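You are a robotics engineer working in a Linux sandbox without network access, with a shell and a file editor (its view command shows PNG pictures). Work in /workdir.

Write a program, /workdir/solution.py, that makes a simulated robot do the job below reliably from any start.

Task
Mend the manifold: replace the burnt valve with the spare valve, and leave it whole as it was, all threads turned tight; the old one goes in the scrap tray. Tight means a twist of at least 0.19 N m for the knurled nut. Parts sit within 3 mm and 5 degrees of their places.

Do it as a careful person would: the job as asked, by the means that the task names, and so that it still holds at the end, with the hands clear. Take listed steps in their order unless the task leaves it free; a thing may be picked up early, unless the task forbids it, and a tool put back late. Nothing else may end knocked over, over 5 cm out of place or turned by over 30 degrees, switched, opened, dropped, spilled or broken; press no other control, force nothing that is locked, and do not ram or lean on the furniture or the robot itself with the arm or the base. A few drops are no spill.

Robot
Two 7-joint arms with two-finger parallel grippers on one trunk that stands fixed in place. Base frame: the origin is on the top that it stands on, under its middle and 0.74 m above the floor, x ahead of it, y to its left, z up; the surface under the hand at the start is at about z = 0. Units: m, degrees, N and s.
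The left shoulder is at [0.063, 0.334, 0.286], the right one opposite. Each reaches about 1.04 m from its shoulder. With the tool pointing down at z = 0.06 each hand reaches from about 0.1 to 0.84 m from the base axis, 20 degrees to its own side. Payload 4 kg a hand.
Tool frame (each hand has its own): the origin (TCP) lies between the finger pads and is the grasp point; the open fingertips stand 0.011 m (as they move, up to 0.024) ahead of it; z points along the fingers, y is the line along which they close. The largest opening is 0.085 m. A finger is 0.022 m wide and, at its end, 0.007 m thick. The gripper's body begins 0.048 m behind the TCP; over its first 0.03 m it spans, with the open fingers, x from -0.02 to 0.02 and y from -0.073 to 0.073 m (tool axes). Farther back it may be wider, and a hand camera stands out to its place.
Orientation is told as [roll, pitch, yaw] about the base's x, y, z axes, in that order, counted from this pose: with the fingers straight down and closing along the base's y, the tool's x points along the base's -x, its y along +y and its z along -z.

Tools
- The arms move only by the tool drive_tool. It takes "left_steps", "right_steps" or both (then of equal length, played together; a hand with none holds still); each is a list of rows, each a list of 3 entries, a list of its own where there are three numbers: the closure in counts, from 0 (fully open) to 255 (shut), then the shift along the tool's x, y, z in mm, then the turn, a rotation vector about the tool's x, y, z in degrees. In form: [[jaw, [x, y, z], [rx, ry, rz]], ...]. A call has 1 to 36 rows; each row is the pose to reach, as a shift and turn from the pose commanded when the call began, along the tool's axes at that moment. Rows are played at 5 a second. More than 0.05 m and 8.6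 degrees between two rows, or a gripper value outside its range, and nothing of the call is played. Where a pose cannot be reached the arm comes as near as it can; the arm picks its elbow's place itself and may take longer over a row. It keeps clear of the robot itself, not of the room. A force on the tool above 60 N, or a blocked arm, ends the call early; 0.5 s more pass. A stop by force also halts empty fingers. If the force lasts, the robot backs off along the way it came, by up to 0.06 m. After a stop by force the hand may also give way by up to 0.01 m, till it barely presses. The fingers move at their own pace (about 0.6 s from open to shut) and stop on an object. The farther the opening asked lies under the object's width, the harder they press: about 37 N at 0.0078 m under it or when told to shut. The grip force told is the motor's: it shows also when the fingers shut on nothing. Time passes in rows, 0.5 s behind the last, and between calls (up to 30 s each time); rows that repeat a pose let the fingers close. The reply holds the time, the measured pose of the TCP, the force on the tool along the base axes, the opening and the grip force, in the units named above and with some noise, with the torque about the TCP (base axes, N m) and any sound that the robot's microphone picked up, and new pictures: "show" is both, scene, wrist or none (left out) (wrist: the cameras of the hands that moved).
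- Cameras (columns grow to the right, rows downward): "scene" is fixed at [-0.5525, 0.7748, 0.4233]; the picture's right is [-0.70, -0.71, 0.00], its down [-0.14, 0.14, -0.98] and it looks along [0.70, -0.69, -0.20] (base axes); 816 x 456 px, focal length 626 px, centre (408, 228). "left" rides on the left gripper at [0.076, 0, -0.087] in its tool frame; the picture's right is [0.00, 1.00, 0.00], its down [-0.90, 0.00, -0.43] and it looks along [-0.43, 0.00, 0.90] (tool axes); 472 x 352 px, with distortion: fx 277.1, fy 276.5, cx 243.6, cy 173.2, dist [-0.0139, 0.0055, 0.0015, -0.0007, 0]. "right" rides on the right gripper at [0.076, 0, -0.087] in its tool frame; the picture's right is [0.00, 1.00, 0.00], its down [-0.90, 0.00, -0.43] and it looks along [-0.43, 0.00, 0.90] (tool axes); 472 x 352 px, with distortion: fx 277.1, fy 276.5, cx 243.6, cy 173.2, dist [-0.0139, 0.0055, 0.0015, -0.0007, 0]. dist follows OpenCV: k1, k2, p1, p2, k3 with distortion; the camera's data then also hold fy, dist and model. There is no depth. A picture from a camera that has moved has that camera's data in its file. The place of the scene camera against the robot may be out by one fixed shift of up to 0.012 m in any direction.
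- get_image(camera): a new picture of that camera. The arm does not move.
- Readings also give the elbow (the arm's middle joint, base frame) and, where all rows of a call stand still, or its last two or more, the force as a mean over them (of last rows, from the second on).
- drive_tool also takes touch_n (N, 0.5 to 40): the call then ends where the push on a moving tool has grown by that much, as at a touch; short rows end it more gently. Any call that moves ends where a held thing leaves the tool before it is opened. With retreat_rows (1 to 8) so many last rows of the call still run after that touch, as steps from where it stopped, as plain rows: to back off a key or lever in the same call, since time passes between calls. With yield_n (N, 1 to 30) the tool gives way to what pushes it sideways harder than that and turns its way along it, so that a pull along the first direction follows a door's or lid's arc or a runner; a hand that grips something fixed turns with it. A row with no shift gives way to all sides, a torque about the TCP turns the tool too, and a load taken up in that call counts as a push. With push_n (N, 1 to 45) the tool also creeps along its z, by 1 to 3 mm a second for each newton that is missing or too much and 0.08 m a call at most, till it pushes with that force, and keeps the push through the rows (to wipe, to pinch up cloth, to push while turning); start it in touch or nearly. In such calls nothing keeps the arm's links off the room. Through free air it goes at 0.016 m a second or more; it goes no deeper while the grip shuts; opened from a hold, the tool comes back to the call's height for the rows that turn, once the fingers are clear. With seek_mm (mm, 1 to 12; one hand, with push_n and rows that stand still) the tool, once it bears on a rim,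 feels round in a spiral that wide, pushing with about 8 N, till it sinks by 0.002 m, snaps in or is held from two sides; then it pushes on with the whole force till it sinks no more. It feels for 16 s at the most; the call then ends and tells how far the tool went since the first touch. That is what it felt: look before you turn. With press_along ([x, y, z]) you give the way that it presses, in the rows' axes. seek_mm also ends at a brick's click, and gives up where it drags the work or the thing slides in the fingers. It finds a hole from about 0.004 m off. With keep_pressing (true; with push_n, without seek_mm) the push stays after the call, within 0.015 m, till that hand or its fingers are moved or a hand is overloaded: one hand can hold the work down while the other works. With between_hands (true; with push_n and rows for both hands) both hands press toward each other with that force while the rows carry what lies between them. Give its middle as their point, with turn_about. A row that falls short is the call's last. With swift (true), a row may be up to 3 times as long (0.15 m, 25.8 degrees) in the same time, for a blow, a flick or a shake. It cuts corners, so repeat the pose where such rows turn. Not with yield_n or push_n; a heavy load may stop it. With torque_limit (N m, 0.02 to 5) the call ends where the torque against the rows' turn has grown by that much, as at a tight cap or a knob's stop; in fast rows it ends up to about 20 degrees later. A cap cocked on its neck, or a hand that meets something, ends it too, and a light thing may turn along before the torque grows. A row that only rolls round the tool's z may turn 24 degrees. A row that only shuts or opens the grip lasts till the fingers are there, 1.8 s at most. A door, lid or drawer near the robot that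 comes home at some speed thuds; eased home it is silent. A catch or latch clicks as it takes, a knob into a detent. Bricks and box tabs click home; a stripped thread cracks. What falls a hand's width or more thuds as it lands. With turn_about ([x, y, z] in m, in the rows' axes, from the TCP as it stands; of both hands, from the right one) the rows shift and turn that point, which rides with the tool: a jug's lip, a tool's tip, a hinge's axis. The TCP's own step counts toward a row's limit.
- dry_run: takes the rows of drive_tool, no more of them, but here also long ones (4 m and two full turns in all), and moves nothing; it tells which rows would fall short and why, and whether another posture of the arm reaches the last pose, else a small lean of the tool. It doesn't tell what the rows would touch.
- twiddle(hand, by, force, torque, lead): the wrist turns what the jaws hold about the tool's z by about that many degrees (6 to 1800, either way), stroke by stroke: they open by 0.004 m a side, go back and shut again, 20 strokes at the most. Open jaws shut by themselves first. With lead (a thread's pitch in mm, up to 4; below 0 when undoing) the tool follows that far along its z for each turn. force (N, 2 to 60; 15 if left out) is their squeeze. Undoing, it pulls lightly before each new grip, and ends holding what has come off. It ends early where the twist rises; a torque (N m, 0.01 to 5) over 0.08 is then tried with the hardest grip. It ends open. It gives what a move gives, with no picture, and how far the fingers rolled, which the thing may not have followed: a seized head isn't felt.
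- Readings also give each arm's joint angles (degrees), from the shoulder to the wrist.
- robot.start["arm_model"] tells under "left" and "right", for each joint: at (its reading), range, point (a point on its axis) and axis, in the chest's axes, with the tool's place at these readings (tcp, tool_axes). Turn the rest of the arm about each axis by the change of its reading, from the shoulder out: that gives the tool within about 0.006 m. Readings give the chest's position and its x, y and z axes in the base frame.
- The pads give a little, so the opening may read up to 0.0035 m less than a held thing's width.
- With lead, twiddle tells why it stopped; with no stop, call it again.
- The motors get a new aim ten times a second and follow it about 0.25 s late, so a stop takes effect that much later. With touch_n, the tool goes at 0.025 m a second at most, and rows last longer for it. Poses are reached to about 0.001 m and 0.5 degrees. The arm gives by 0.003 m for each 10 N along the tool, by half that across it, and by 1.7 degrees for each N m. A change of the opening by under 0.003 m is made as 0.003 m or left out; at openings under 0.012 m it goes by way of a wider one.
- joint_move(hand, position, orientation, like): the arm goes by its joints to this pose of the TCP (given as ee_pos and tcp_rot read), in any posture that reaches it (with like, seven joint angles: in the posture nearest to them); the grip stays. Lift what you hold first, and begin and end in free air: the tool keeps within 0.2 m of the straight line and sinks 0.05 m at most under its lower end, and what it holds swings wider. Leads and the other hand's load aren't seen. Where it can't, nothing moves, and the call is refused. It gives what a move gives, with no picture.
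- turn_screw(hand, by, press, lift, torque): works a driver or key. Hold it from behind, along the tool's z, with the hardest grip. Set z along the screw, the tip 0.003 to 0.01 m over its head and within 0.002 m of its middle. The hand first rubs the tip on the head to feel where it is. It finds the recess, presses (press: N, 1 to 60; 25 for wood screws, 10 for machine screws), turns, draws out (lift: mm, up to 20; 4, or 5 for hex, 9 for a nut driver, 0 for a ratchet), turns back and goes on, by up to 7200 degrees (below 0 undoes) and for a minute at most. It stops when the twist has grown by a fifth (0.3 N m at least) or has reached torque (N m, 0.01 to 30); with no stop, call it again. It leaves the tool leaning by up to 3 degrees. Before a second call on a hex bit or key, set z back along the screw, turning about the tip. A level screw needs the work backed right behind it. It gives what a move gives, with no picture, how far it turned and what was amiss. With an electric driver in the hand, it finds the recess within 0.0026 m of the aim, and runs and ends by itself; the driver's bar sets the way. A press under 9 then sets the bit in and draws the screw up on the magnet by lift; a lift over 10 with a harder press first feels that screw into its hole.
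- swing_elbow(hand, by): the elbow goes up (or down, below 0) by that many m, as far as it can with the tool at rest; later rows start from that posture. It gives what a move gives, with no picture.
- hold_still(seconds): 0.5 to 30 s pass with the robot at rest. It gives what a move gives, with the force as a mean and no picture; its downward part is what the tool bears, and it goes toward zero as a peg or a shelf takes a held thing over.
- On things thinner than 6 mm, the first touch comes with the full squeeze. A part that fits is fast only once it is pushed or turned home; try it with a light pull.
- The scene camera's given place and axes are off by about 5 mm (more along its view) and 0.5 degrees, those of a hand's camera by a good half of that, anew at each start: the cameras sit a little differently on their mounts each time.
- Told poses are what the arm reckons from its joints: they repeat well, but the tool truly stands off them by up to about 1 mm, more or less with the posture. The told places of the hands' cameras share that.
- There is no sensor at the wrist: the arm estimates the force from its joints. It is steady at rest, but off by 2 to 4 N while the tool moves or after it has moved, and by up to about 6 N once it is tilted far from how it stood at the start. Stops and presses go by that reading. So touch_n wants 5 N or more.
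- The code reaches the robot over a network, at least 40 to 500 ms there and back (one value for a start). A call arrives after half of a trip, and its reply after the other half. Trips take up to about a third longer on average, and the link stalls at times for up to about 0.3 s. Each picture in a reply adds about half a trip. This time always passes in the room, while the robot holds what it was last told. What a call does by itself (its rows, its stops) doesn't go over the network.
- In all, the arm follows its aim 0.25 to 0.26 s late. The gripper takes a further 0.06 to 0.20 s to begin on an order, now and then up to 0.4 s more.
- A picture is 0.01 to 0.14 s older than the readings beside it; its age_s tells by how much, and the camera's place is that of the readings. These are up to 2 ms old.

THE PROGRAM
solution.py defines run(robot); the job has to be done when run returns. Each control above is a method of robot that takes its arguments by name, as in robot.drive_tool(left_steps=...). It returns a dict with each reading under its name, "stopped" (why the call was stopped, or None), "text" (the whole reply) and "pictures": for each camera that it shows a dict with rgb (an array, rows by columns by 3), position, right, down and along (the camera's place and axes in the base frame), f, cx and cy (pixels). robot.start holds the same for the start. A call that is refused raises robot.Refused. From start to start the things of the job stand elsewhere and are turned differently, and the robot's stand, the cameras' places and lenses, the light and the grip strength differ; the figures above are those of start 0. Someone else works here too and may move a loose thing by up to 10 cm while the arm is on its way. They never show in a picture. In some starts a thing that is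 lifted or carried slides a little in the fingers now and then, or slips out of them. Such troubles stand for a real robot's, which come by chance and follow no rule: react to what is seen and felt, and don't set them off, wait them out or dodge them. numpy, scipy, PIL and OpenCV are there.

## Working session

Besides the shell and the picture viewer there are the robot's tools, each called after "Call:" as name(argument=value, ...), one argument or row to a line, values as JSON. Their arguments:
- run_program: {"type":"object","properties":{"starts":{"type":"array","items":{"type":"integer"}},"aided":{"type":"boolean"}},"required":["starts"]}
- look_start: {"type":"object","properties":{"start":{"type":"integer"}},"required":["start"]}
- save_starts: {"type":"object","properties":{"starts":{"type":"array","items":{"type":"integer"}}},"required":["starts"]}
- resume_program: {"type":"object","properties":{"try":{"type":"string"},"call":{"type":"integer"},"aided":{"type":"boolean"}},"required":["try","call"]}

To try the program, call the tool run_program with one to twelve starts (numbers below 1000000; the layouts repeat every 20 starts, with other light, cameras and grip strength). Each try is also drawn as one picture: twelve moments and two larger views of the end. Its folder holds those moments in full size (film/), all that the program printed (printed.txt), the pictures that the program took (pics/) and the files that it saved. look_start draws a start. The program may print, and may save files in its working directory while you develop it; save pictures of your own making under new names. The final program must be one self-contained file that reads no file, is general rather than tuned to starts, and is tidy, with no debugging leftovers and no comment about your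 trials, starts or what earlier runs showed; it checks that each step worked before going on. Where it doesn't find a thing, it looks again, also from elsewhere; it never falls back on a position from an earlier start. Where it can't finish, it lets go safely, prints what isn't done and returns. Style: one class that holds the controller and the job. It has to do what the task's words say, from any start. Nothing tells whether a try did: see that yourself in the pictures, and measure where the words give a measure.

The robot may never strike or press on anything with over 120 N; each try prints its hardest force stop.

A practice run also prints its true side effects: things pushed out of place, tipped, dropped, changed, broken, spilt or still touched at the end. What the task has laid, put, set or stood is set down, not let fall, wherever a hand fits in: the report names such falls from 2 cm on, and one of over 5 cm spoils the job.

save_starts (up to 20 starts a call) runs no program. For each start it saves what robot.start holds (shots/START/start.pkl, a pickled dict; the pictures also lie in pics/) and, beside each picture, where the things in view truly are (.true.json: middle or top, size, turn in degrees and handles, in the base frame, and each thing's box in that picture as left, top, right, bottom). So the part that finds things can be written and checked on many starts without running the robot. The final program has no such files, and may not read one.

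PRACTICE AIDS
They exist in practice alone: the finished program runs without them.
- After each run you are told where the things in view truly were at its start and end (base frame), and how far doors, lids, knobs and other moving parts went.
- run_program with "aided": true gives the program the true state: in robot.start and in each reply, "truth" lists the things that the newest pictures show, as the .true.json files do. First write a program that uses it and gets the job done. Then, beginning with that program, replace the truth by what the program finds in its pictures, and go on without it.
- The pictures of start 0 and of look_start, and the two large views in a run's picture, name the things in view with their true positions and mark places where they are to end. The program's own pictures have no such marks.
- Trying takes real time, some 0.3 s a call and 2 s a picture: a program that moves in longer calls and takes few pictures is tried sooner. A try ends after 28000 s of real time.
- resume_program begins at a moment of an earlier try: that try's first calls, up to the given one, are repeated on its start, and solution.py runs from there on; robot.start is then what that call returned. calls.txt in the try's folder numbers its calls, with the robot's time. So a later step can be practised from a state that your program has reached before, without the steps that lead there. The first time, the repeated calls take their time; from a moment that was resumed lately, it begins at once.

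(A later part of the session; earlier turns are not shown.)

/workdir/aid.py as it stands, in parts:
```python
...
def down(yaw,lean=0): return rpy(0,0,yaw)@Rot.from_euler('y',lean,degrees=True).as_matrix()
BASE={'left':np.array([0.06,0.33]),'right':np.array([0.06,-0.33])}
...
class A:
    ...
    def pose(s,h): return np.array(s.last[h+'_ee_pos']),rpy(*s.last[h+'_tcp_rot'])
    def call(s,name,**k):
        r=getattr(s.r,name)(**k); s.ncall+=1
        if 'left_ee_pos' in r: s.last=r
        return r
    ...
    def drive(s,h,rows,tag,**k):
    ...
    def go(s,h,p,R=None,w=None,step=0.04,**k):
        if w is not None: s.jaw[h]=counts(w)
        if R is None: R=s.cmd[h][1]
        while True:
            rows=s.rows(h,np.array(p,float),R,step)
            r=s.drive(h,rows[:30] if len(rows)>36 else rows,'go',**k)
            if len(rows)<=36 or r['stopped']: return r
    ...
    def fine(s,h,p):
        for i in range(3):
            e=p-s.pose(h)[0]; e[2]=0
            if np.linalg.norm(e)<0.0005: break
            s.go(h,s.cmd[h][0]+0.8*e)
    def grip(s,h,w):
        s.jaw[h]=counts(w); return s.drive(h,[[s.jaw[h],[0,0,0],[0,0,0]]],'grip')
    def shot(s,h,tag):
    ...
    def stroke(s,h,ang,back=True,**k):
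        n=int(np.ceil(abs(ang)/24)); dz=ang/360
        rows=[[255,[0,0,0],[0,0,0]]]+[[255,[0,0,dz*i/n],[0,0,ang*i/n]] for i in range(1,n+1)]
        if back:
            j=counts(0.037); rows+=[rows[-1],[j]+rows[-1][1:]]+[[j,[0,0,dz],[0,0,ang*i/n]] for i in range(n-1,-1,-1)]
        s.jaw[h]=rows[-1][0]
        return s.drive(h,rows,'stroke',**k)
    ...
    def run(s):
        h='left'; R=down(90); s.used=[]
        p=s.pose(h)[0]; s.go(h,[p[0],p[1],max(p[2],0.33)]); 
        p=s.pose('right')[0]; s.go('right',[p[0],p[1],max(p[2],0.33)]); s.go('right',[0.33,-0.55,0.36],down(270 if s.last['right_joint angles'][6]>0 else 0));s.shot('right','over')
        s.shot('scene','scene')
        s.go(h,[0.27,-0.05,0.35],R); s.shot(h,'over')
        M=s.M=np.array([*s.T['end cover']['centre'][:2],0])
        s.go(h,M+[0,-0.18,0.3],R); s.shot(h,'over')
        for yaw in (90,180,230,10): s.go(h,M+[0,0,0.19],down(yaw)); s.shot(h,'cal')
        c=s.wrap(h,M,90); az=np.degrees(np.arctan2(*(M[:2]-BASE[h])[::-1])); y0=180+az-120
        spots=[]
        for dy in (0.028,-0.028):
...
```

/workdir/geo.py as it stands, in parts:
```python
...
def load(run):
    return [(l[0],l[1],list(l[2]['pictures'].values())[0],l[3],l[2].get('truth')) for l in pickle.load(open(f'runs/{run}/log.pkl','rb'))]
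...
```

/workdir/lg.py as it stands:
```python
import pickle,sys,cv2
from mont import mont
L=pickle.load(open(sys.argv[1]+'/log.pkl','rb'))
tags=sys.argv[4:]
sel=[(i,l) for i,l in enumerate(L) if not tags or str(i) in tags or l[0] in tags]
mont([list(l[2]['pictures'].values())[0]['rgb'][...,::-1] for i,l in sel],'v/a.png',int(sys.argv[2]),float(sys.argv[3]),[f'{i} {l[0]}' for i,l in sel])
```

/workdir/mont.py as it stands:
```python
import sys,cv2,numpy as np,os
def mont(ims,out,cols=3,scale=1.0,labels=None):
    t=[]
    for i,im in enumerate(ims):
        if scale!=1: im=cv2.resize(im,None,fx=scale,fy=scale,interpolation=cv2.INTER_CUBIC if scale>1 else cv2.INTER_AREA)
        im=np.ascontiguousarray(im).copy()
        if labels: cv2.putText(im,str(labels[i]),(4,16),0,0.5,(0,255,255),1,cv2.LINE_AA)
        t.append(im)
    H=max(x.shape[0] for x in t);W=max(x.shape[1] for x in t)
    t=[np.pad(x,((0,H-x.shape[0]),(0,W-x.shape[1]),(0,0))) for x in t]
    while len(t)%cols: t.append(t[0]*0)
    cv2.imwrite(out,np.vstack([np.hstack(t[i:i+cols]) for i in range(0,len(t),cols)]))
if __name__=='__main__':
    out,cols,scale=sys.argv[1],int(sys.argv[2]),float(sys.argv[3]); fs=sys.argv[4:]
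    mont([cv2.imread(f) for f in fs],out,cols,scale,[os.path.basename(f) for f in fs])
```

```bash
cd /workdir; cat solution.py | head -120; for d in runs/008_start*; do echo == $d; grep -E "reach|held|moved|left the tool|heard" $d/printed.txt | cut -c1-220 | head -24; done
```

```text
import numpy as np, cv2, pickle, time
from scipy.spatial.transform import Rotation as Rot
R0=np.diag([-1.,1.,-1.])
def rpy(r,p,y): return Rot.from_euler('xyz',[r,p,y],degrees=True).as_matrix()@R0
def down(yaw,lean=0): return rpy(0,0,yaw)@Rot.from_euler('y',lean,degrees=True).as_matrix()
BASE={'left':np.array([0.06,0.33]),'right':np.array([0.06,-0.33])}
def counts(w): return int(round(np.interp(w,[0,0.0184,0.0312,0.0423,0.0524,0.0684,0.0853],[255,200,160,128,100,50,0])))
class A:
    def __init__(s,robot):
        s.r=robot; s.last=robot.start; s.jaw={'left':0,'right':0}; s.log=[]; s.T={}
        s.cmd={h:s.pose(h) for h in s.jaw}; s.ncall=0
    def pose(s,h): return np.array(s.last[h+'_ee_pos']),rpy(*s.last[h+'_tcp_rot'])
    def call(s,name,**k):
        r=getattr(s.r,name)(**k); s.ncall+=1
        if 'left_ee_pos' in r: s.last=r
        return r
    def rep(s,h,tag=''):
        r=s.last
        ex={k:v for k,v in r.items() if not k.startswith(('left','right','chest','truth','pictures','text','stopped','time_s'))}
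        print(s.ncall,tag,r['time_s'],r[h+'_ee_pos'],r[h+'_tcp_rot'],'F',r[h+'_contact_force'],'T',r[h+'_torque'][2],'o',r[h+'_opening'],r[h+'_grip_force'],'q',r[h+'_joint angles'][0],r[h+'_joint angles'][6],r['stopped'] or '',ex or '')
    def wrap(s,h,p,yaw):
        d=p[:2]-BASE[h]; c=180+np.degrees(np.arctan2(d[1],d[0]))
        return c+(yaw-c+180)%360-180
    def yawof(s,R): return np.degrees(np.arctan2(-R[0,1],R[1,1]))
    def rows(s,h,p,R,step):
        p0,Ra=s.cmd[h]
        y0=s.wrap(h,p0,s.yawof(Ra)); y1=s.wrap(h,p,s.yawof(R))
        t0=Rot.from_matrix(down(y0).T@Ra).as_rotvec();t1=Rot.from_matrix(down(y1).T@R).as_rotvec()
        n=int(max(1,np.ceil(np.linalg.norm(p-p0)/step),np.ceil(np.hypot(y1-y0,np.degrees(np.linalg.norm(t1-t0)))/8.4)))
        rows=[];prev=np.zeros(3)
        for i in range(1,n+1):
            f=i/n; Ri=down(y0+f*(y1-y0))@Rot.from_rotvec(t0+f*(t1-t0)).as_matrix()
            w=Rot.from_matrix(Ra.T@Ri).as_rotvec(degrees=True)
            if np.linalg.norm(w-prev)>180: w=w*(1-360/np.linalg.norm(w))
            prev=w
            rows.append([s.jaw[h],(Ra.T@(p-p0)*1000*f).tolist(),w.tolist()])
        return rows
    def drive(s,h,rows,tag,**k):
        p0,Ra=s.cmd[h]
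        r=s.call('drive_tool',**{h+'_steps':rows},**k)
        p1=p0+Ra@np.array(rows[-1][1])/1000; R1=Ra@Rot.from_rotvec(rows[-1][2],degrees=True).as_matrix()
        pm,Rm=s.pose(h)
        if r['stopped'] and 'row\'s line' in r['stopped'] and 'torque_limit' not in k:
            d=(p1-p0)/np.linalg.norm(p1-p0); s.cmd[h]=(p0+d*((pm-p0)@d),R1)
        elif r['stopped'] or 'push_n' in k: s.cmd[h]=(pm,Rm)
        else: s.cmd[h]=(p1,R1)
        e=(pm-s.cmd[h][0])*1000
        s.rep(h,tag+' e%s'%np.round(e,1))
        return r
    def go(s,h,p,R=None,w=None,step=0.04,**k):
        if w is not None: s.jaw[h]=counts(w)
        if R is None: R=s.cmd[h][1]
        while True:
            rows=s.rows(h,np.array(p,float),R,step)
            r=s.drive(h,rows[:30] if len(rows)>36 else rows,'go',**k)
            if len(rows)<=36 or r['stopped']: return r
    def ok(s,h,p,R):
        return 'every row' in s.call('dry_run',**{h+'_steps':s.rows(h,np.array(p,float),R,0.04)[::-2][::-1]})['text']
    def fine(s,h,p):
        for i in range(3):
            e=p-s.pose(h)[0]; e[2]=0
            if np.linalg.norm(e)<0.0005: break
            s.go(h,s.cmd[h][0]+0.8*e)
    def grip(s,h,w):
        s.jaw[h]=counts(w); return s.drive(h,[[s.jaw[h],[0,0,0],[0,0,0]]],'grip')
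    def shot(s,h,tag):
        r=s.call('get_image',camera=h)
        s.log.append((tag,h,dict(r),dict(s.last)))
        if h!='scene':
            p,R=s.pose(h)
            for t in r['truth']:
                if 'centre' in t and np.linalg.norm(np.array(t['centre'])-p)<0.035 and s.jaw[h]==255: print('      held',tag,t['name'],np.round(R.T@(np.array(t['centre'])-p)*1000,1),t['yaw'],t['tilt'])
        for t in r['truth']:
            if 'centre' in t:
                n=t['name']
                if n=='grey valve' and abs(t['centre'][2]-0.037)<0.002: continue
                if n=='knurled nut':
                    s.T.setdefault(n,[]); continue
                if n in s.T and np.linalg.norm(np.array(s.T[n]['centre'])-t['centre'])>0.004 and t['centre'][2]<0.02: print('      moved',n,s.T[n]['centre'],t['centre'],t['yaw'],t['tilt'])
                s.T[n]=t
        s.nuts=[np.array(t['centre']) for t in r['truth'] if t['name']=='knurled nut']
        s.truth=r['truth']
        return r
    def holes(s,n):
        t=s.T[n]; off={'end cover':0,'feed plate':0.006}.get(n,-0.0105); a=np.radians(t['yaw'])
        return np.array(t['centre'])+off*np.array([np.cos(a),np.sin(a),0]),t['yaw']
    def spot(s,rad):
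        best=None
        obs=[(np.array(t['centre'][:2]),np.array(t['size'][:2])/2,t['yaw'],0.03 if t['foot_top_z'][1]>0.05 else 0) for n,t in s.T.items() if n!='knurled nut']
        obs+=[(s.M[:2],np.array([0.08,0.045]),-90,0.012),(np.zeros(2),np.array([0.07,0.06]),0,0.03),(BASE['right'],np.array([0.05,0.05]),0,0.06)]+[(q[:2],np.array(z),-90,0) for q,z in s.used]
        for x in np.arange(0.08,0.42,0.01):
            for y in np.arange(-0.4,0.2,0.01):
                if not 0.27<np.linalg.norm(np.array([x,y])-BASE['left'])<0.69: continue
                pts=np.array([[x+i*0.045,y+j*rad] for i in(-1,0,1) for j in (-1.2,-.6,0,.5,1)])
                c=1
                for o,hs,yaw,m in obs:
                    a=np.radians(yaw); q=np.abs((pts-o)@np.array([[np.cos(a),-np.sin(a)],[np.sin(a),np.cos(a)]]))-hs
                    c=min(c,q.max(1).min()-m)
                sc=min(c,0.015)*30-np.hypot(x-s.M[0],y-s.M[1])
                if best is None or sc>best[0]: best=(sc,np.array([x,y,0]),c)
        print('spot',best); return best[1]
    def setdown(s,h,P,w,R):
        s.go(h,[P[0],P[1],0.18],R); s.shot(h,'carry')
        s.go(h,P+[0,0,0.036]); s.go(h,P+[0,0,0.015],step=0.004,touch_n=6)
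        s.grip(h,w); s.go(h,P+[0,0,0.18])
    def stroke(s,h,ang,back=True,**k):
        n=int(np.ceil(abs(ang)/24)); dz=ang/360
        rows=[[255,[0,0,0],[0,0,0]]]+[[255,[0,0,dz*i/n],[0,0,ang*i/n]] for i in range(1,n+1)]
        if back:
            j=counts(0.037); rows+=[rows[-1],[j]+rows[-1][1:]]+[[j,[0,0,dz],[0,0,ang*i/n]] for i in range(n-1,-1,-1)]
        s.jaw[h]=rows[-1][0]
        return s.drive(h,rows,'stroke',**k)
    def pick(s,n,h='left'):
        for k in range(3):
            for j in range(3):
                P,yaw=s.holes(n); R=down(yaw+180)
                if not s.ok(h,[P[0],P[1],0.026],R): R=down(yaw)
                s.go(h,[P[0],P[1],0.18],R,w=0.06); s.shot(h,'see '+n)
                if np.linalg.norm(s.holes(n)[0]-P)<0.003: break
            s.go(h,[P[0],P[1],0.07]); s.shot(h,'near '+n)
== runs/008_start10
reach [('l', 0, 20), ('l', 180, -20), ('r', 0, 0), ('r', 0, -20), ('r', 0, 20)]
== runs/008_start12
reach [('l', 0, 0), ('l', 0, -20), ('l', 0, 20), ('l', 180, 0), ('l', 180, -20), ('r', 0, 20), ('r', 180, -20)]
      held lift spare valve spare valve [10.4  0.4 17.6] 43.0 0
      held carry spare valve [11.3  0.8 18.6] -90.0 0
      held carry spare valve [10.9 -0.3 17.4] -90.0 0
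      moved spare valve [0.26, -0.351, 0.162] [0.26, -0.351, 0.009] -90.0 0
      held lift spare valve spare valve [10.8  0.2 17. ] -90.0 0
      held carry spare valve [11.3  0.5 18.2] -90.0 0
      held carry spare valve [10.2 -0.5 16.6] -90.0 0
      moved spare valve [0.28, -0.35, 0.162] [0.28, -0.351, 0.009] -90.0 0
      held lift spare valve spare valve [ 9.3 -0.1 17.2] -90.0 0
      held carry spare valve [10.5  0.4 18.6] -90.0 0
      held carry spare valve [ 9.7 -0.1 18.2] -90.0 0
      moved spare valve [0.26, -0.35, 0.162] [0.26, -0.35, 0.009] -90.0 0
      held lift spare valve spare valve [10.1 -0.4 17.7] -90.0 0
      held carry spare valve [ 9.8  1.  18.4] -90.0 0
      held carry spare valve [ 9.5  1.1 18.4] -90.0 0
      moved spare valve [0.279, -0.35, 0.162] [0.28, -0.35, 0.009] -90.0 0
      held lift spare valve spare valve [10.6  0.1 17.4] -90.0 0
      held carry spare valve [11.3  0.5 18.2] -90.0 0
      held carry spare valve [10.3  0.  18.7] -90.0 0
== runs/008_start14
reach [('l', 0, 0), ('l', 0, -20), ('l', 180, 0), ('l', 180, 20), ('r', 0, -20)]
      held lift spare valve spare valve [10.7  0.2 17.8] -149.0 0
      held carry spare valve [10.3 -0.6 17.8] -90.0 0
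      held carry spare valve [11.1  0.6 17.9] -90.0 0
      moved spare valve [0.26, -0.351, 0.162] [0.261, -0.351, 0.009] -90.0 0
      held lift spare valve spare valve [10.4  0.4 16.9] -90.0 0
      held carry spare valve [10.2  0.5 17.8] -90.0 0
      held carry spare valve [10.5 -0.2 17.3] -90.0 0
      moved spare valve [0.28, -0.351, 0.163] [0.281, -0.35, 0.009] -90.0 0
      held lift spare valve spare valve [11.3  0.6 18. ] -90.0 0
      held carry spare valve [10.9 -0.3 17.8] -90.0 0
      held carry spare valve [11.5  0.6 17.7] -90.0 0
      moved spare valve [0.26, -0.351, 0.162] [0.26, -0.351, 0.009] -90.0 0
      held lift spare valve spare valve [10.6 -0.1 17.5] -90.0 0
      held carry spare valve [12.1 -0.4 18.6] -90.0 0
      held carry spare valve [10.7 -0.3 18.9] -90.0 0
      moved spare valve [0.28, -0.351, 0.162] [0.28, -0.351, 0.009] -90.0 0
      held lift spare valve spare valve [10.8  0.5 18.6] -90.0 0
      held carry spare valve [10.9  0.1 18.2] -90.0 0
      held carry spare valve [10.1 -0.4 17.9] -90.0 0
== runs/008_start16
reach []
== runs/008_start17
reach [('l', 0, 0), ('l', 0, -20), ('l', 0, 20), ('l', 180, 0), ('l', 180, -20), ('l', 180, 20), ('r', 180, -20)]
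      held lift spare valve spare valve [10.1  0.3 16.5] -15.0 0
      held carry spare valve [10.3  0.1 16.8] -90.0 1
      held carry spare valve [11.4  0.8 15.8] -90.0 1
      moved spare valve [0.26, -0.151, 0.163] [0.26, -0.15, 0.009] -90.0 0
      held lift spare valve spare valve [11.8  0.7 17.9] -90.0 0
      held carry spare valve [12.3 -0.1 17.5] -90.0 0
      held carry spare valve [12.  -0.1 17.3] -90.0 0
      moved spare valve [0.28, -0.152, 0.162] [0.28, -0.151, 0.009] -90.0 0
      held lift spare valve spare valve [12.   0.  17.4] -90.0 0
      held carry spare valve [11.   1.  18.2] -90.0 0
      held carry spare valve [11.4  0.6 17.9] -90.0 0
      moved spare valve [0.26, -0.151, 0.162] [0.26, -0.151, 0.009] -90.0 0
      held lift spare valve spare valve [11.8  0.2 16.5] -90.0 0
      held carry spare valve [12.1  1.1 17.5] -90.0 0
      held carry spare valve [11.6  1.2 17.5] -90.0 0
      moved spare valve [0.279, -0.152, 0.162] [0.28, -0.151, 0.009] -90.0 0
      held lift spare valve spare valve [11.7  0.2 17.3] -89.0 0
      held carry spare valve [10.4  0.1 16.8] -89.0 0
      held carry spare valve [11.5 -0.2 17.8] -89.0 0
== runs/008_start2
reach [('l', 0, 0), ('l', 180, 0), ('r', 0, 20), ('r', 180, -20)]
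      held lift spare valve spare valve [ 9.7  0.6 18.3] -28.0 0
      held carry spare valve [10.4  0.4 18.2] -90.0 0
      held carry spare valve [10.2  0.2 21.5] -90.0 3
      moved spare valve [0.26, -0.35, 0.159] [0.26, -0.35, 0.009] -90.0 0
      held lift spare valve spare valve [10.8  0.4 17.6] -90.0 0
      held carry spare valve [10.3 -0.3 21.5] -90.0 4
      held carry spare valve [10.5  0.4 20.9] -90.0 4
      moved spare valve [0.28, -0.35, 0.16] [0.28, -0.352, 0.009] -90.0 0
      held lift spare valve spare valve [ 9.8  0.6 16. ] -90.0 0
      held carry spare valve [ 9.6 -0.1 16.9] -90.0 0
      held carry spare valve [ 9.6 -0.1 16.2] -90.0 0
      moved spare valve [0.26, -0.349, 0.163] [0.26, -0.35, 0.009] -90.0 0
      held lift spare valve spare valve [11.4 -0.1 16.5] -90.0 0
      held carry spare valve [10.8 -0.4 16.8] -90.0 0
      held carry spare valve [11.4 -0.2 17. ] -90.0 0
      moved spare valve [0.28, -0.352, 0.163] [0.281, -0.352, 0.009] -90.0 0
      held lift spare valve spare valve [10.9 -0.2 17.5] -90.0 0
      held carry spare valve [10.5 -0.2 17.8] -90.0 0
      held carry spare valve [10.6 -0.  17.5] -90.0 0
== runs/008_start3
reach [('l', 0, 0), ('l', 0, -20), ('l', 0, 20), ('l', 180, 0), ('l', 180, -20), ('l', 180, 20), ('r', 0, 0), ('r', 0, -20), ('r', 180, 0), ('r', 180, 20)]
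      held lift spare valve spare valve [11.7  0.3 17.7] -108.0 0
      held carry spare valve [11.   0.3 18. ] -90.0 0
      held carry spare valve [11.5  0.  17.5] -90.0 0
      moved spare valve [0.21, -0.251, 0.163] [0.21, -0.251, 0.009] -90.0 0
      held lift spare valve spare valve [10.9 -0.2 17.8] -90.0 0
      held carry spare valve [10.3  0.4 17.7] -90.0 0
      held carry spare valve [10.3  0.2 17.3] -90.0 0
      moved spare valve [0.23, -0.25, 0.163] [0.23, -0.25, 0.009] -90.0 0
      held lift spare valve spare valve [10.7  0.2 17.7] -90.0 0
      held carry spare valve [11.6  0.1 17.1] -90.0 0
      held carry spare valve [11.3  0.3 16.9] -90.0 0
      moved spare valve [0.21, -0.251, 0.163] [0.21, -0.251, 0.009] -90.0 0
      held lift spare valve spare valve [10.8 -0.3 16.9] -90.0 0
      held carry spare valve [10.6 -0.2 17.1] -90.0 0
      held carry spare valve [10.3 -0.3 17.6] -90.0 0
      moved spare valve [0.231, -0.25, 0.162] [0.231, -0.249, 0.009] -90.0 0
      held lift spare valve spare valve [10.9  0.4 17.1] -90.0 0
      held carry spare valve [10.8  0.6 16.8] -90.0 0
      held carry spare valve [11.6  0.1 16.7] -90.0 0
== runs/008_start4
reach [('l', 0, 0), ('l', 0, 20), ('l', 180, 0), ('l', 180, -20)]
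      held lift spare valve spare valve [10.7  0.1 18.1] 85.0 0
      held carry spare valve [12.4 -0.3 17.4] -90.0 0
      held carry spare valve [12.2 -0.  17.3] -90.0 0
      moved spare valve [0.26, -0.252, 0.162] [0.261, -0.252, 0.009] -90.0 0
      held lift spare valve spare valve [ 9.7  0.1 17.8] -90.0 0
      held carry spare valve [10.8 -0.3 17.6] -90.0 0
      held carry spare valve [ 9.7 -0.6 17.2] -90.0 0
      moved spare valve [0.281, -0.25, 0.162] [0.28, -0.25, 0.009] -90.0 0
      held lift spare valve spare valve [10.8 -0.4 16.9] -90.0 0
      held carry spare valve [11.4  0.1 17.2] -90.0 0
      held carry spare valve [10.8 -0.4 17.3] -90.0 0
      moved spare valve [0.26, -0.251, 0.162] [0.26, -0.251, 0.009] -90.0 0
      held lift spare valve spare valve [ 9.9 -0.5 17.6] -90.0 0
      held carry spare valve [10.   0.3 18.2] -90.0 0
      held carry spare valve [10.2 -0.5 18. ] -90.0 0
      moved spare valve [0.28, -0.25, 0.162] [0.281, -0.25, 0.009] -90.0 0
      held lift spare valve spare valve [11.1 -0.2 18.3] -90.0 0
      held carry spare valve [10.5 -0.1 17.5] -90.0 0
      held carry spare valve [10.8  0.3 17.3] -90.0 0
== runs/008_start5
reach [('l', 0, 0), ('l', 0, -20), ('l', 0, 20), ('l', 180, 0), ('l', 180, -20), ('l', 180, 20)]
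      held lift spare valve spare valve [10.7  0.1 17.8] 129.0 0
      held carry spare valve [10.9 -0.3 18.1] -90.0 0
      held carry spare valve [10.7 -0.7 17.8] -90.0 0
      moved spare valve [0.261, -0.251, 0.162] [0.26, -0.251, 0.009] -90.0 0
      held lift spare valve spare valve [10.7 -0.2 16.3] -90.0 0
      held carry spare valve [10.3  0.3 17.7] -90.0 0
      held carry spare valve [ 9.8 -0.  16.8] -90.0 0
      moved spare valve [0.28, -0.25, 0.162] [0.28, -0.25, 0.009] -90.0 0
      held lift spare valve spare valve [10.6  0.3 17.3] -90.0 0
      held carry spare valve [10.4 -0.1 17.1] -90.0 0
      held carry spare valve [10.4 -0.2 17.3] -90.0 0
      moved spare valve [0.26, -0.251, 0.163] [0.261, -0.252, 0.009] -90.0 0
      held lift spare valve spare valve [ 9.8 -0.1 17.5] -90.0 0
      held carry spare valve [10.1  0.2 18. ] -90.0 0
      held carry spare valve [ 9.1  0.  17.9] -90.0 0
      moved spare valve [0.28, -0.249, 0.162] [0.281, -0.251, 0.009] -90.0 0
      held lift spare valve spare valve [10.3 -0.  17.5] -90.0 0
      held carry spare valve [10.5 -0.3 16.8] -90.0 0
      held carry spare valve [ 9.8 -0.5 16.9] -90.0 0
== runs/008_start6
reach [('l', 0, 0), ('l', 0, -20), ('l', 0, 20), ('l', 180, 0), ('l', 180, -20), ('l', 180, 20), ('r', 180, 20)]
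40 go e[0. 0. 0.] 38.2 [0.1981, -0.2656, 0.0991] [-0.4, -0.3, -30.7] F [1.4, 0.6, -0.4] T -0.04 o 0.0011 2.6 q 62.8 117.0 stopped in row 4 (left hand): the held thing left the tool; the commanded pose is now the measured
      held lift spare valve spare valve [10.4 -0.2 17.2] 149.0 0
      held carry spare valve [10.  -0.1 17.3] -90.0 0
      held carry spare valve [10.5 -0.9 16.9] -90.0 0
      moved spare valve [0.261, -0.3, 0.162] [0.26, -0.3, 0.009] -90.0 0
      moved spare valve [0.26, -0.3, 0.009] [0.319, -0.303, 0.009] -82.0 0
      moved spare valve [0.319, -0.303, 0.009] [0.329, -0.303, 0.009] -79.0 0
      held lift spare valve spare valve [11.6 -0.5 17.3] -79.0 0
      held carry spare valve [11.  -0.6 17.4] -90.0 0
      held carry spare valve [10.8 -0.2 17.1] -90.0 0
      moved spare valve [0.281, -0.301, 0.163] [0.281, -0.301, 0.009] -90.0 0
      held lift spare valve spare valve [10.9 -0.4 16.9] -90.0 0
      held carry spare valve [10.5 -0.2 16.5] -90.0 0
      held carry spare valve [10.8 -0.2 17. ] -90.0 0
      moved spare valve [0.26, -0.301, 0.163] [0.262, -0.302, 0.009] -90.0 0
      held lift spare valve spare valve [10.1 -0.6 17.3] -90.0 0
      held carry spare valve [10.6 -0.1 17.5] -90.0 0
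      held carry spare valve [10.4  0.2 17.8] -90.0 0
      moved spare valve [0.28, -0.301, 0.162] [0.281, -0.3, 0.009] -90.0 0
      held lift spare valve spare valve [11.4 -1.1 17.5] -90.0 0
      held carry spare valve [11.   0.7 17.5] -90.0 0
      held carry spare valve [11.1 -0.9 16.3] -90.0 0
== runs/008_start7
reach [('l', 0, 0), ('l', 0, 20), ('l', 180, 0), ('l', 180, -20)]
      held lift spare valve spare valve [10.7  0.8 18.3] 22.0 0
      held carry spare valve [10.  -0.5 18.6] -89.0 0
      held carry spare valve [ 9.5 -0.3 17.9] -90.0 0
      moved spare valve [0.26, -0.25, 0.162] [0.26, -0.25, 0.009] -90.0 0
      held lift spare valve spare valve [10.8 -0.6 18. ] -90.0 0
      held carry spare valve [10.8 -0.1 17.5] -90.0 0
      held carry spare valve [10.  -0.  17.6] -90.0 0
      moved spare valve [0.28, -0.25, 0.162] [0.28, -0.25, 0.009] -90.0 0
      held lift spare valve spare valve [11.  -0.3 17.7] -90.0 0
      held carry spare valve [11.4 -0.  17. ] -90.0 0
      held carry spare valve [ 9.8 -0.3 16.7] -90.0 0
      moved spare valve [0.26, -0.25, 0.163] [0.26, -0.251, 0.009] -90.0 0
      held lift spare valve spare valve [ 9.9 -0.2 17.5] -90.0 0
      held carry spare valve [10.5  0.5 18.5] -90.0 0
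      held carry spare valve [10.4  0.4 17.5] -90.0 0
      moved spare valve [0.28, -0.25, 0.162] [0.28, -0.25, 0.009] -90.0 0
      held lift spare valve spare valve [10.9 -0.4 17.7] -90.0 0
      held carry spare valve [11.1 -0.1 17.8] -90.0 0
      held carry spare valve [ 9.7  0.4 18.4] -90.0 0
== runs/008_start9
reach [('l', 0, 0), ('l', 0, -20), ('l', 180, 0), ('l', 180, 20), ('r', 180, -20)]
      moved spare valve [0.234, -0.307, 0.009] [0.279, -0.319, 0.009] -40.0 0
      moved spare valve [0.279, -0.319, 0.009] [0.293, -0.323, 0.009] -41.0 0
      held lift spare valve spare valve [11.2  0.4 17.3] -41.0 0
      held carry spare valve [10.1 -0.2 18. ] -90.0 0
      held carry spare valve [ 9.9  0.5 17.7] -90.0 0
      moved spare valve [0.21, -0.35, 0.162] [0.21, -0.35, 0.009] -90.0 0
      held lift spare valve spare valve [10.8  0.6 17.7] -90.0 0
      held carry spare valve [10.2 -0.1 17.7] -90.0 0
      held carry spare valve [10.4  0.3 16.8] -90.0 0
      moved spare valve [0.23, -0.35, 0.164] [0.23, -0.351, 0.009] -90.0 0
      held lift spare valve spare valve [10.6 -0.4 17. ] -90.0 0
      held carry spare valve [10.3 -0.1 16.5] -90.0 0
      held carry spare valve [11.1 -0.4 16.3] -90.0 0
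      moved spare valve [0.21, -0.351, 0.164] [0.21, -0.351, 0.009] -90.0 0
      held lift spare valve spare valve [10.7 -0.1 16.6] -90.0 0
      held carry spare valve [10.5 -0.3 17.2] -90.0 0
      held carry spare valve [ 9.9  0.3 16.4] -90.0 0
      moved spare valve [0.23, -0.35, 0.163] [0.23, -0.351, 0.009] -90.0 0
      held lift spare valve spare valve [10.6 -0.7 17.5] -90.0 0
      held carry spare valve [10.6 -0.1 17.6] -90.0 0
      held carry spare valve [10.3 -0.1 17.3] -90.0 0
```

```bash
cd /workdir; ls runs/007_start1 runs/008_start6; ls runs/008_start6/pics | head -5; tail -c 1500 runs/007_start1/printed.txt; python3 lg.py runs/007_start1 4 1.0 0 2 3 4 5 8 9 10 11 12 13 14; python3 -c "
import pickle
L=pickle.load(open('/workdir/runs/007_start1/log.pkl','rb'))
print([(i,l[0]) for i,l in enumerate(L)])"
```

```text
runs/007_start1:
calls.txt
film
film.png
log.pkl
pics
printed.txt
solution.py

runs/008_start6:
calls.txt
film
film.png
log.pkl
pics
printed.txt
solution.py
000_left.json
000_left.png
000_right.json
000_right.png
000_scene.json
4 o 0.0372 0.5 q 16.8 60.4  {'stops so far': '1, the hardest at 60 N'}
327 back e[-0.4  1.9  0.9] 666.9 [0.2364, -0.0234, 0.152] [0.4, -0.2, -124.2] F [1.1, 0.1, 2.9] T -0.01 o 0.0368 0.0 q 111.5 -72.6  {'stops so far': '1, the hardest at 60 N'}
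328 stroke e[0. 0. 0.] 669.0 [0.2379, -0.0212, 0.1527] [-0.3, 0.0, -153.0] F [0.5, -0.7, 1.7] T -0.08 o 0.0 36.0 q 101.9 -58.2 stopped in row 3 (left hand): the held thing left the tool; the commanded pose is now the measured one {'stops so far': '1, the hardest at 60 N'}
329 still 670.5 [0.2376, -0.0215, 0.1527] [-0.3, -0.1, -153.1] F [0.0, -0.7, 0.6] T -0.07 o 0.0 36.0 q 101.8 -58.1  {'stops so far': '1, the hardest at 60 N'}
330 grip e[-0.3 -0.3 -0.1] 672.0 [0.2376, -0.0215, 0.1526] [-0.3, -0.1, -153.1] F [-0.7, -0.3, -0.2] T -0.11 o 0.0368 0.1 q 101.8 -58.1  {'stops so far': '1, the hardest at 60 N'}
[{'name': 'knurled nut', 'centre': [0.518, 0.147, 0.009], 'size': [0.027, 0.027, 0.017], 'yaw': 83.0, 'tilt': 180, 'foot_top_z': [0.0, 0.017]}, {'name': 'knurled nut', 'centre': [0.236, -0.079, 0.138], 'size': [0.027, 0.027, 0.017], 'yaw': 38.0, 'tilt': 0, 'foot_top_z': [0.129, 0.146]}]
332 go e[-0.3 -0.9  0.5] 673.8 [0.2397, -0.0229, 0.1805] [-0.2, -0.1, -153.1] F [-1.3, -1.4, 1.1] T -0.11 o 0.0368 0.0 q 103.3 -60.7  {'stops so far': '1, the hardest at 60 N'}
333 go e[-0.2 -1.3  0.4] 677.5 [0.2398, -0.0513, 0.2504] [-0.2, -0.1, 90.1] F [-1.3, 0.5, -0.2] T -0.28 o 0.0368 0.0 q 86.9 35.7  {'stops so far': '1, the hardest at 60 N'}
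END
[(0, 'over'), (1, 'scene'), (2, 'over'), (3, 'over'), (4, 'cal'), (5, 'cal'), (6, 'cal'), (7, 'cal'), (8, 'nut'), (9, 'lift nut'), (10, 'carry'), (11, 'left'), (12, 'nut'), (13, 'lift nut'), (14, 'carry'), (15, 'left'), (16, 'top end cover'), (17, 'grip end cover'), (18, 'lift end cover'), (19, 'carry'), (20, 'left'), (21, 'top grey valve'), (22, 'grip grey valve'), (23, 'lift grey valve'), (24, 'carry'), (25, 'left'), (26, 'top feed plate'), (27, 'grip feed plate'), (28, 'lift feed plate'), (29, 'carry'), (30, 'left'), (31, 'top burnt valve'), (32, 'grip burnt valve'), (33, 'lift burnt valve'), (34, 'see spare valve'), (35, 'near spare valve'), (36, 'grip spare valve'), (37, 'lift spare valve'), (38, 'side spare valve'), (39, 'above spare valve'), (40, 'seat spare valve'), (41, 'done spare valve'), (42, 'see feed plate'), (43, 'near feed plate'), (44, 'grip feed plate'), (45, 'lift feed plate'), (46, 'see feed plate'), (47, 'see feed plate'), (48, 'near feed plate'), (49, 'see feed plate'), (50, 'near feed plate'), (51, 'grip feed plate'), (52, 'lift feed plate'), (53, 'side feed plate'), (54, 'above feed plate'), (55, 'seat feed plate'), (56, 'done feed plate'), (57, 'see grey valve'), (58, 'near grey valve'), (59, 'grip grey valve'), (60, 'lift grey valve'), (61, 'side grey valve'), (62, 'above grey valve'), (63, 'seat grey valve'), (64, 'done grey valve'), (65, 'see end cover'), (66, 'near end cover'), (67, 'see end cover'), (68, 'see end cover'), (69, 'near end cover'), (70, 'grip end cover'), (71, 'lift end cover'), (72, 'side end cover'), (73, 'above end cover'), (74, 'seat end cover'), (75, 'done end cover'), (76, 'see nut'), (77, 'near nut'), (78, 'grip nut'), (79, 'above nut'), (80, 'seat nut'), (81, 'started'), (82, 'tight'), (83, 'see nut'), (84, 'near nut'),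 (85, 'grip nut'), (86, 'above nut'), (87, 'seat nut'), (88, 'started'), (89, 'tight'), (90, 'end')]
```

View /workdir/v/a.png

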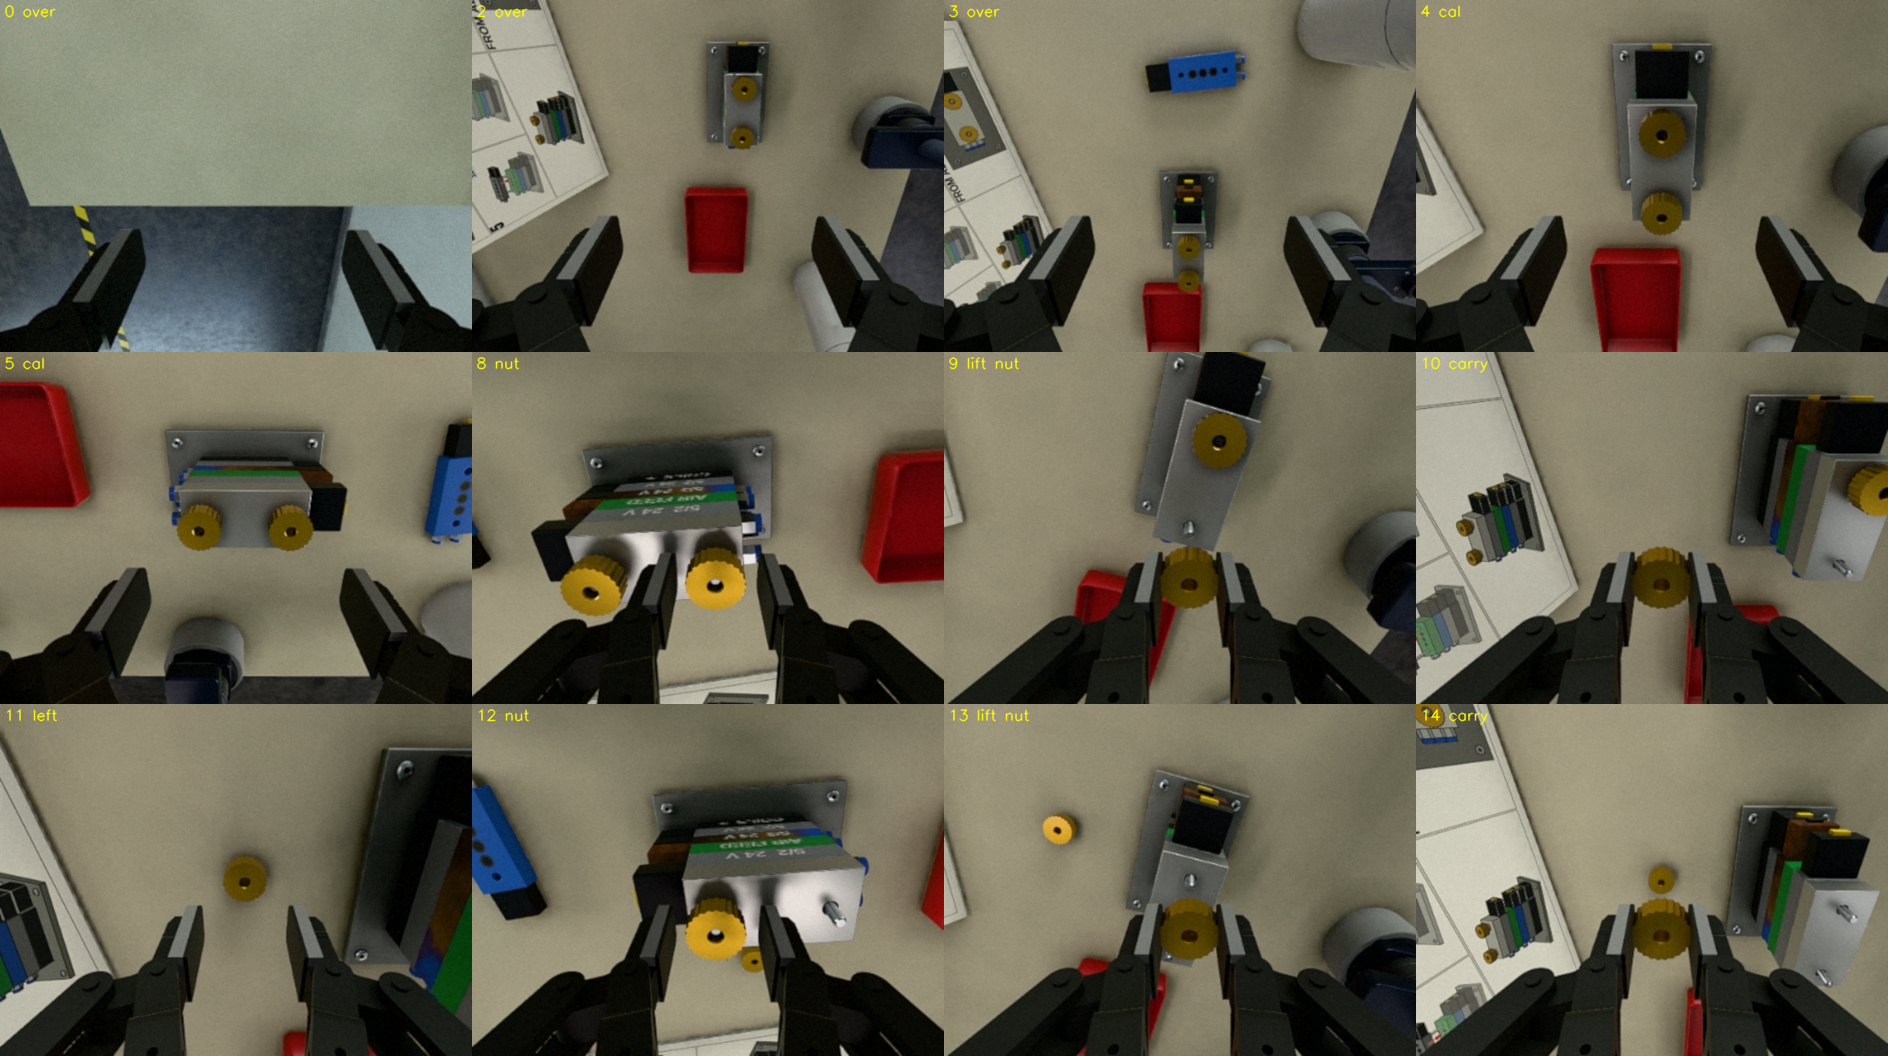

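```bash
cd /workdir; python3 -c "
import json,glob,pickle,numpy as np
for S in range(20):
    T={}
    for f in glob.glob(f'shots/{S}/pics/*.true.json'):
        j=json.load(open(f))
        j=j if isinstance(j,list) else j.get('things',j)
        for t in j:
            T.setdefault(t['name'],t)
    st=pickle.load(open(f'shots/{S}/start.pkl','rb'))
    g=lambda n:(T[n].get('centre',T[n].get('top')),T[n].get('yaw')) if n in T else None
    print(S,'burnt',g('burnt valve'),'feed',g('feed plate'),'spare',g('spare valve'),'leaf',[g(n) for n in T if 'leaf' in n], 'L',st['left_ee_pos'],'R',st['right_ee_pos'])
print(T.keys())
print(st['arm_model']['left'])
"; cat runs/007_start1/calls.txt | tail -5
```

```text
0 burnt ([0.24, -0.161, 0.053], -90.0) feed ([0.24, -0.144, 0.07], -90.0) spare ([0.219, -0.52, 0.009], -152.0) leaf [([0.561, 0.025, 0.133], -97.0)] L [0.4595, 0.0111, 0.3917] R [0.3883, -0.5079, 0.3913]
1 burnt ([0.24, -0.061, 0.053], -90.0) feed ([0.24, -0.044, 0.07], -90.0) spare ([0.233, -0.268, 0.009], 7.0) leaf [([0.586, -0.107, 0.133], -81.0)] L [0.4262, 0.1728, 0.3498] R [0.3923, -0.2404, 0.3806]
2 burnt ([0.24, -0.161, 0.053], -90.0) feed ([0.24, -0.144, 0.07], -90.0) spare ([0.224, -0.343, 0.009], -28.0) leaf [([0.533, -0.007, 0.133], -91.0)] L [0.5419, -0.042, 0.2848] R [0.3333, -0.3172, 0.3916]
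3 burnt ([0.19, -0.061, 0.053], -90.0) feed ([0.19, -0.044, 0.07], -90.0) spare ([0.288, -0.257, 0.009], -108.0) leaf [([0.473, 0.071, 0.133], -86.0)] L [0.4229, 0.1808, 0.3807] R [0.4689, -0.2751, 0.3274]
4 burnt ([0.24, -0.061, 0.053], -90.0) feed ([0.24, -0.044, 0.07], -90.0) spare ([0.185, -0.271, 0.009], 85.0) leaf [([0.55, -0.107, 0.133], -90.0)] L [0.4246, 0.1758, 0.3431] R [0.4084, -0.2122, 0.3582]
5 burnt ([0.24, -0.061, 0.053], -90.0) feed ([0.24, -0.044, 0.07], -90.0) spare ([0.123, -0.183, 0.009], 129.0) leaf [([0.498, 0.047, 0.133], -72.0)] L [0.419, 0.1894, 0.3573] R [0.333, -0.1742, 0.4098]
6 burnt ([0.24, -0.111, 0.053], -90.0) feed ([0.24, -0.094, 0.07], -90.0) spare ([0.189, -0.26, 0.009], 149.0) leaf [([0.505, -0.026, 0.133], -73.0)] L [0.5392, 0.0654, 0.3404] R [0.4872, -0.3157, 0.3094]
7 burnt ([0.24, -0.061, 0.053], -90.0) feed ([0.24, -0.044, 0.07], -90.0) spare ([0.143, -0.213, 0.009], 22.0) leaf [([0.575, -0.088, 0.133], -85.0)] L [0.4297, 0.1638, 0.3106] R [0.4284, -0.1671, 0.3236]
8 burnt ([0.24, -0.161, 0.053], -90.0) feed ([0.24, -0.144, 0.07], -90.0) spare ([0.242, -0.471, 0.009], 86.0) leaf [([0.609, -0.201, 0.133], -91.0)] L [0.5432, 0.0031, 0.3381] R [0.4081, -0.4758, 0.3638]
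9 burnt ([0.19, -0.16, 0.053], -90.0) feed ([0.19, -0.144, 0.07], -90.0) spare ([0.234, -0.307, 0.009], -39.0) leaf [([0.551, -0.14, 0.133], -96.0)] L [0.453, -0.0799, 0.33] R [0.3824, -0.4964, 0.4026]
10 burnt ([0.24, -0.161, 0.053], -90.0) feed ([0.24, -0.144, 0.07], -90.0) spare ([0.304, -0.355, 0.009], 105.0) leaf [([0.602, -0.209, 0.133], -101.0)] L [0.5431, -0.0249, 0.3194] R [0.3875, -0.3809, 0.3211]
11 burnt ([0.24, -0.11, 0.053], -90.0) feed ([0.24, -0.094, 0.07], -90.0) spare ([0.48, -0.254, 0.009], 158.0) leaf [([0.583, 0.04, 0.133], -86.0)] L [0.4582, 0.0415, 0.3849] R [0.354, -0.2936, 0.3467]
12 burnt ([0.24, -0.16, 0.053], -90.0) feed ([0.24, -0.144, 0.07], -90.0) spare ([0.253, -0.308, 0.009], 43.0) leaf [([0.573, 0.031, 0.133], -88.0)] L [0.5434, 0.0186, 0.3282] R [0.4005, -0.4827, 0.3876]
13 burnt ([0.24, -0.061, 0.053], -90.0) feed ([0.24, -0.044, 0.07], -90.0) spare ([0.092, -0.169, 0.009], 18.0) leaf [([0.549, 0.056, 0.133], -91.0)] L [0.4161, 0.196, 0.3112] R [0.3218, -0.195, 0.4117]
14 burnt ([0.24, -0.16, 0.053], -90.0) feed ([0.24, -0.144, 0.07], -90.0) spare ([0.206, -0.295, 0.009], -149.0) leaf [([0.6, -0.011, 0.133], -105.0)] L [0.4579, -0.0411, 0.3859] R [0.3905, -0.4903, 0.3628]
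15 burnt ([0.19, -0.161, 0.053], -90.0) feed ([0.19, -0.144, 0.07], -90.0) spare ([0.306, -0.323, 0.009], -135.0) leaf [([0.562, -0.159, 0.133], -86.0)] L [0.4566, -0.0588, 0.3794] R [0.4326, -0.5192, 0.384]
16 burnt ([0.24, -0.061, 0.053], -90.0) feed ([0.24, -0.044, 0.07], -90.0) spare ([0.163, -0.295, 0.009], -70.0) leaf [([0.625, -0.102, 0.133], -81.0)] L [0.365, 0.092, 0.4089] R [0.4866, -0.2434, 0.3282]
17 burnt ([0.24, 0.039, 0.053], -90.0) feed ([0.24, 0.056, 0.07], -90.0) spare ([0.156, -0.162, 0.009], -15.0) leaf [([0.589, 0.149, 0.133], -103.0)] L [0.3552, 0.2927, 0.4066] R [0.3756, -0.0086, 0.2845]
18 burnt ([0.24, -0.16, 0.053], -90.0) feed ([0.24, -0.144, 0.07], -90.0) spare ([0.289, -0.272, 0.009], -121.0) leaf [([0.547, -0.038, 0.133], -100.0)] L [0.4566, -0.0578, 0.4122] R [0.4611, -0.4678, 0.3712]
19 burnt ([0.24, -0.16, 0.053], -90.0) feed ([0.24, -0.144, 0.07], -90.0) spare ([0.211, -0.301, 0.009], -19.0) leaf [([0.538, -0.219, 0.133], -97.0)] L [0.4574, -0.0452, 0.4071] R [0.4452, -0.4413, 0.3499]
dict_keys(['grey valve', 'spare valve', 'feed plate', 'end cover', 'knurled nut', 'burnt valve', 'valve leaflet'])
{'at': [45.44, 35.49, 6.38, 38.19, -3.91, 106.47, 138.64], 'range': [[-175.0, 175.0], [-126.0, 126.0], [-175.0, 175.0], [2.0, 145.0], [-175.0, 175.0], [-117.0, 117.0], [-175.0, 175.0]], 'point': [[0.06, 0.33, -0.1283], [0.0638, 0.3338, 0.0], [0.1541, 0.2512, 0.1713], [0.2356, 0.1593, 0.3422], [0.3816, 0.0225, 0.4009], [0.4578, -0.0448, 0.4309], [0.4576, -0.045, 0.2634]], 'axis': [[0.0, 0.0, -1.0], [0.7125, 0.7016, 0.0], [0.4073, -0.4136, 0.8142], [0.6446, 0.7618, 0.0645], [0.7201, -0.6334, 0.2833], [0.6606, 0.7507, -0.0008], [-0.0007, -0.0005, -1.0]], 'slides': [False, False, False, False, False, False, False], 'tcp': [0.4574, -0.045, 0.1214],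 'tool_axes': [[-1.0, -0.0001, 0.0007], [-0.0001, 1.0, -0.0005], [-0.0007, -0.0005, -1.0]]}
330 672.0 s drive_tool
331 672.4 s get_image
332 673.8 s drive_tool
333 677.5 s drive_tool
334 677.9 s get_image
```

```bash
cd /workdir; cat > e5.py <<'EOF'
class N(A):
    def rep(s,h,tag=''):
        r=s.last
        ex={k:v for k,v in r.items() if not k.startswith(('left','right','chest','truth','pictures','text','stopped','time_s','stops so'))}
        s.f.write(' '.join(map(str,(s.ncall,tag,r['time_s'],r[h+'_ee_pos'],r[h+'_tcp_rot'][2],'F',r[h+'_contact_force'],'T',r[h+'_torque'][2],'o',r[h+'_opening'],r[h+'_grip_force'],r['stopped'] or '',ex or '')))+'\n'); s.f.flush()
    def say(s,*a): s.f.write(' '.join(map(str,a))+'\n')
    def nut(s,N,tag):
        s.shot('left',tag); t=min([t for t in s.truth if t['name']=='knurled nut'],key=lambda t:np.linalg.norm(np.array(t['centre'])-N)); s.say('   NUT',tag,t['centre'],t['yaw'],t['tilt'])
    def run(s):
        s.f=open('log.txt','w')
        key={4262:0,4229:1,4246:2,4190:3,5392:4,4297:5}[int(round(s.last['left_ee_pos'][0]*1e4))]
        h='left'; R=down(90)
        p=s.pose(h)[0]; s.go(h,[p[0],p[1],max(p[2],0.33)])
        p=s.pose('right')[0]; s.go('right',[p[0],p[1],max(p[2],0.33)]); s.go('right',[0.33,-0.55,0.36],down(270 if s.last['right_joint angles'][6]>0 else 0))
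        s.go(h,[0.27,-0.05,0.35],R); s.shot(h,'over')
        M=np.array([*s.T['end cover']['centre'][:2],0])
        az=np.degrees(np.arctan2(*(M[:2]-BASE[h])[::-1])); y0=180+az-120
        for j,dy in enumerate((0.028,-0.028)):
            N=M+[0,dy,0]; Nz=N+[0,0,0.12]
            off=[(0,0),(0.001,0),(0,0.0015),(0.002,0),(0,-0.002),(-0.001,-0.001)][key] if j else (0,0)
            tq=[0.22,0.26,0.3,0.35,0.42,0.5][key]
            s.say('=== nut',j,'off',off,'tq',tq)
            s.go(h,N+[0,0,0.18],down(y0),w=0.038); s.go(h,N+[0,0,0.139],step=0.02); s.nut(Nz,'start')
            for i in range(9): s.stroke(h,-240)
            s.stroke(h,-110,False)
            s.go(h,s.cmd[h][0]+[0,0,0.004]); s.go(h,N+[0,0,0.17],step=0.012); s.nut(Nz,'lifted')
            if s.last[h+'_opening']<0.02: continue
            P=N+[off[0],off[1],0]
            s.go(h,P+[0,0,0.155],down(y0+240)); s.fine(h,P); s.nut(Nz,'above')
            r=s.go(h,s.cmd[h][0]-[0,0,0.016],step=0.002,touch_n=7); s.nut(Nz,'seat')
            for i in range(7):
                r=s.stroke(h,240,False,torque_limit=0.3)
                if i<2:
                    s.nut(Nz,'turned')
                    if i==1:
                        s.say('pull'); s.go(h,s.cmd[h][0]+[0,0,0.004],step=0.002); s.go(h,s.cmd[h][0]-[0,0,0.004],step=0.002)
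                s.grip(h,0.037)
                if r['stopped']: break
                s.drive(h,[[s.jaw[h],[0,0,0],[0,0,-24*j]] for j in range(1,11)],'back')
            s.nut(Nz,'before twiddle')
            s.go(h,N+[0,0,0.140],down(y0+120))
            for k in range(3):
                r=s.call('twiddle',hand=h,by=900 if k==0 else 200,torque=tq,lead=1,force=20); s.rep(h,'twiddle'); s.say(r['text'][:700].replace('\n',' | ')); s.cmd[h]=s.pose(h); s.nut(Nz,'twiddled')
                if k==1: break
            s.grip(h,0.04); s.go(h,N+[0,0,0.18])
def run(robot):
    a=N(robot)
    try: a.run()
    finally: pickle.dump(a.log,open('log.pkl','wb')); print('END')
EOF
sed '/^def run(robot)/,$d' aid.py | sed "s/print('      held'/(lambda *a:0)('      held'/" > solution.py; cat e5.py >> solution.py; python3 -c "import solution"
```

```text
(no output)
```

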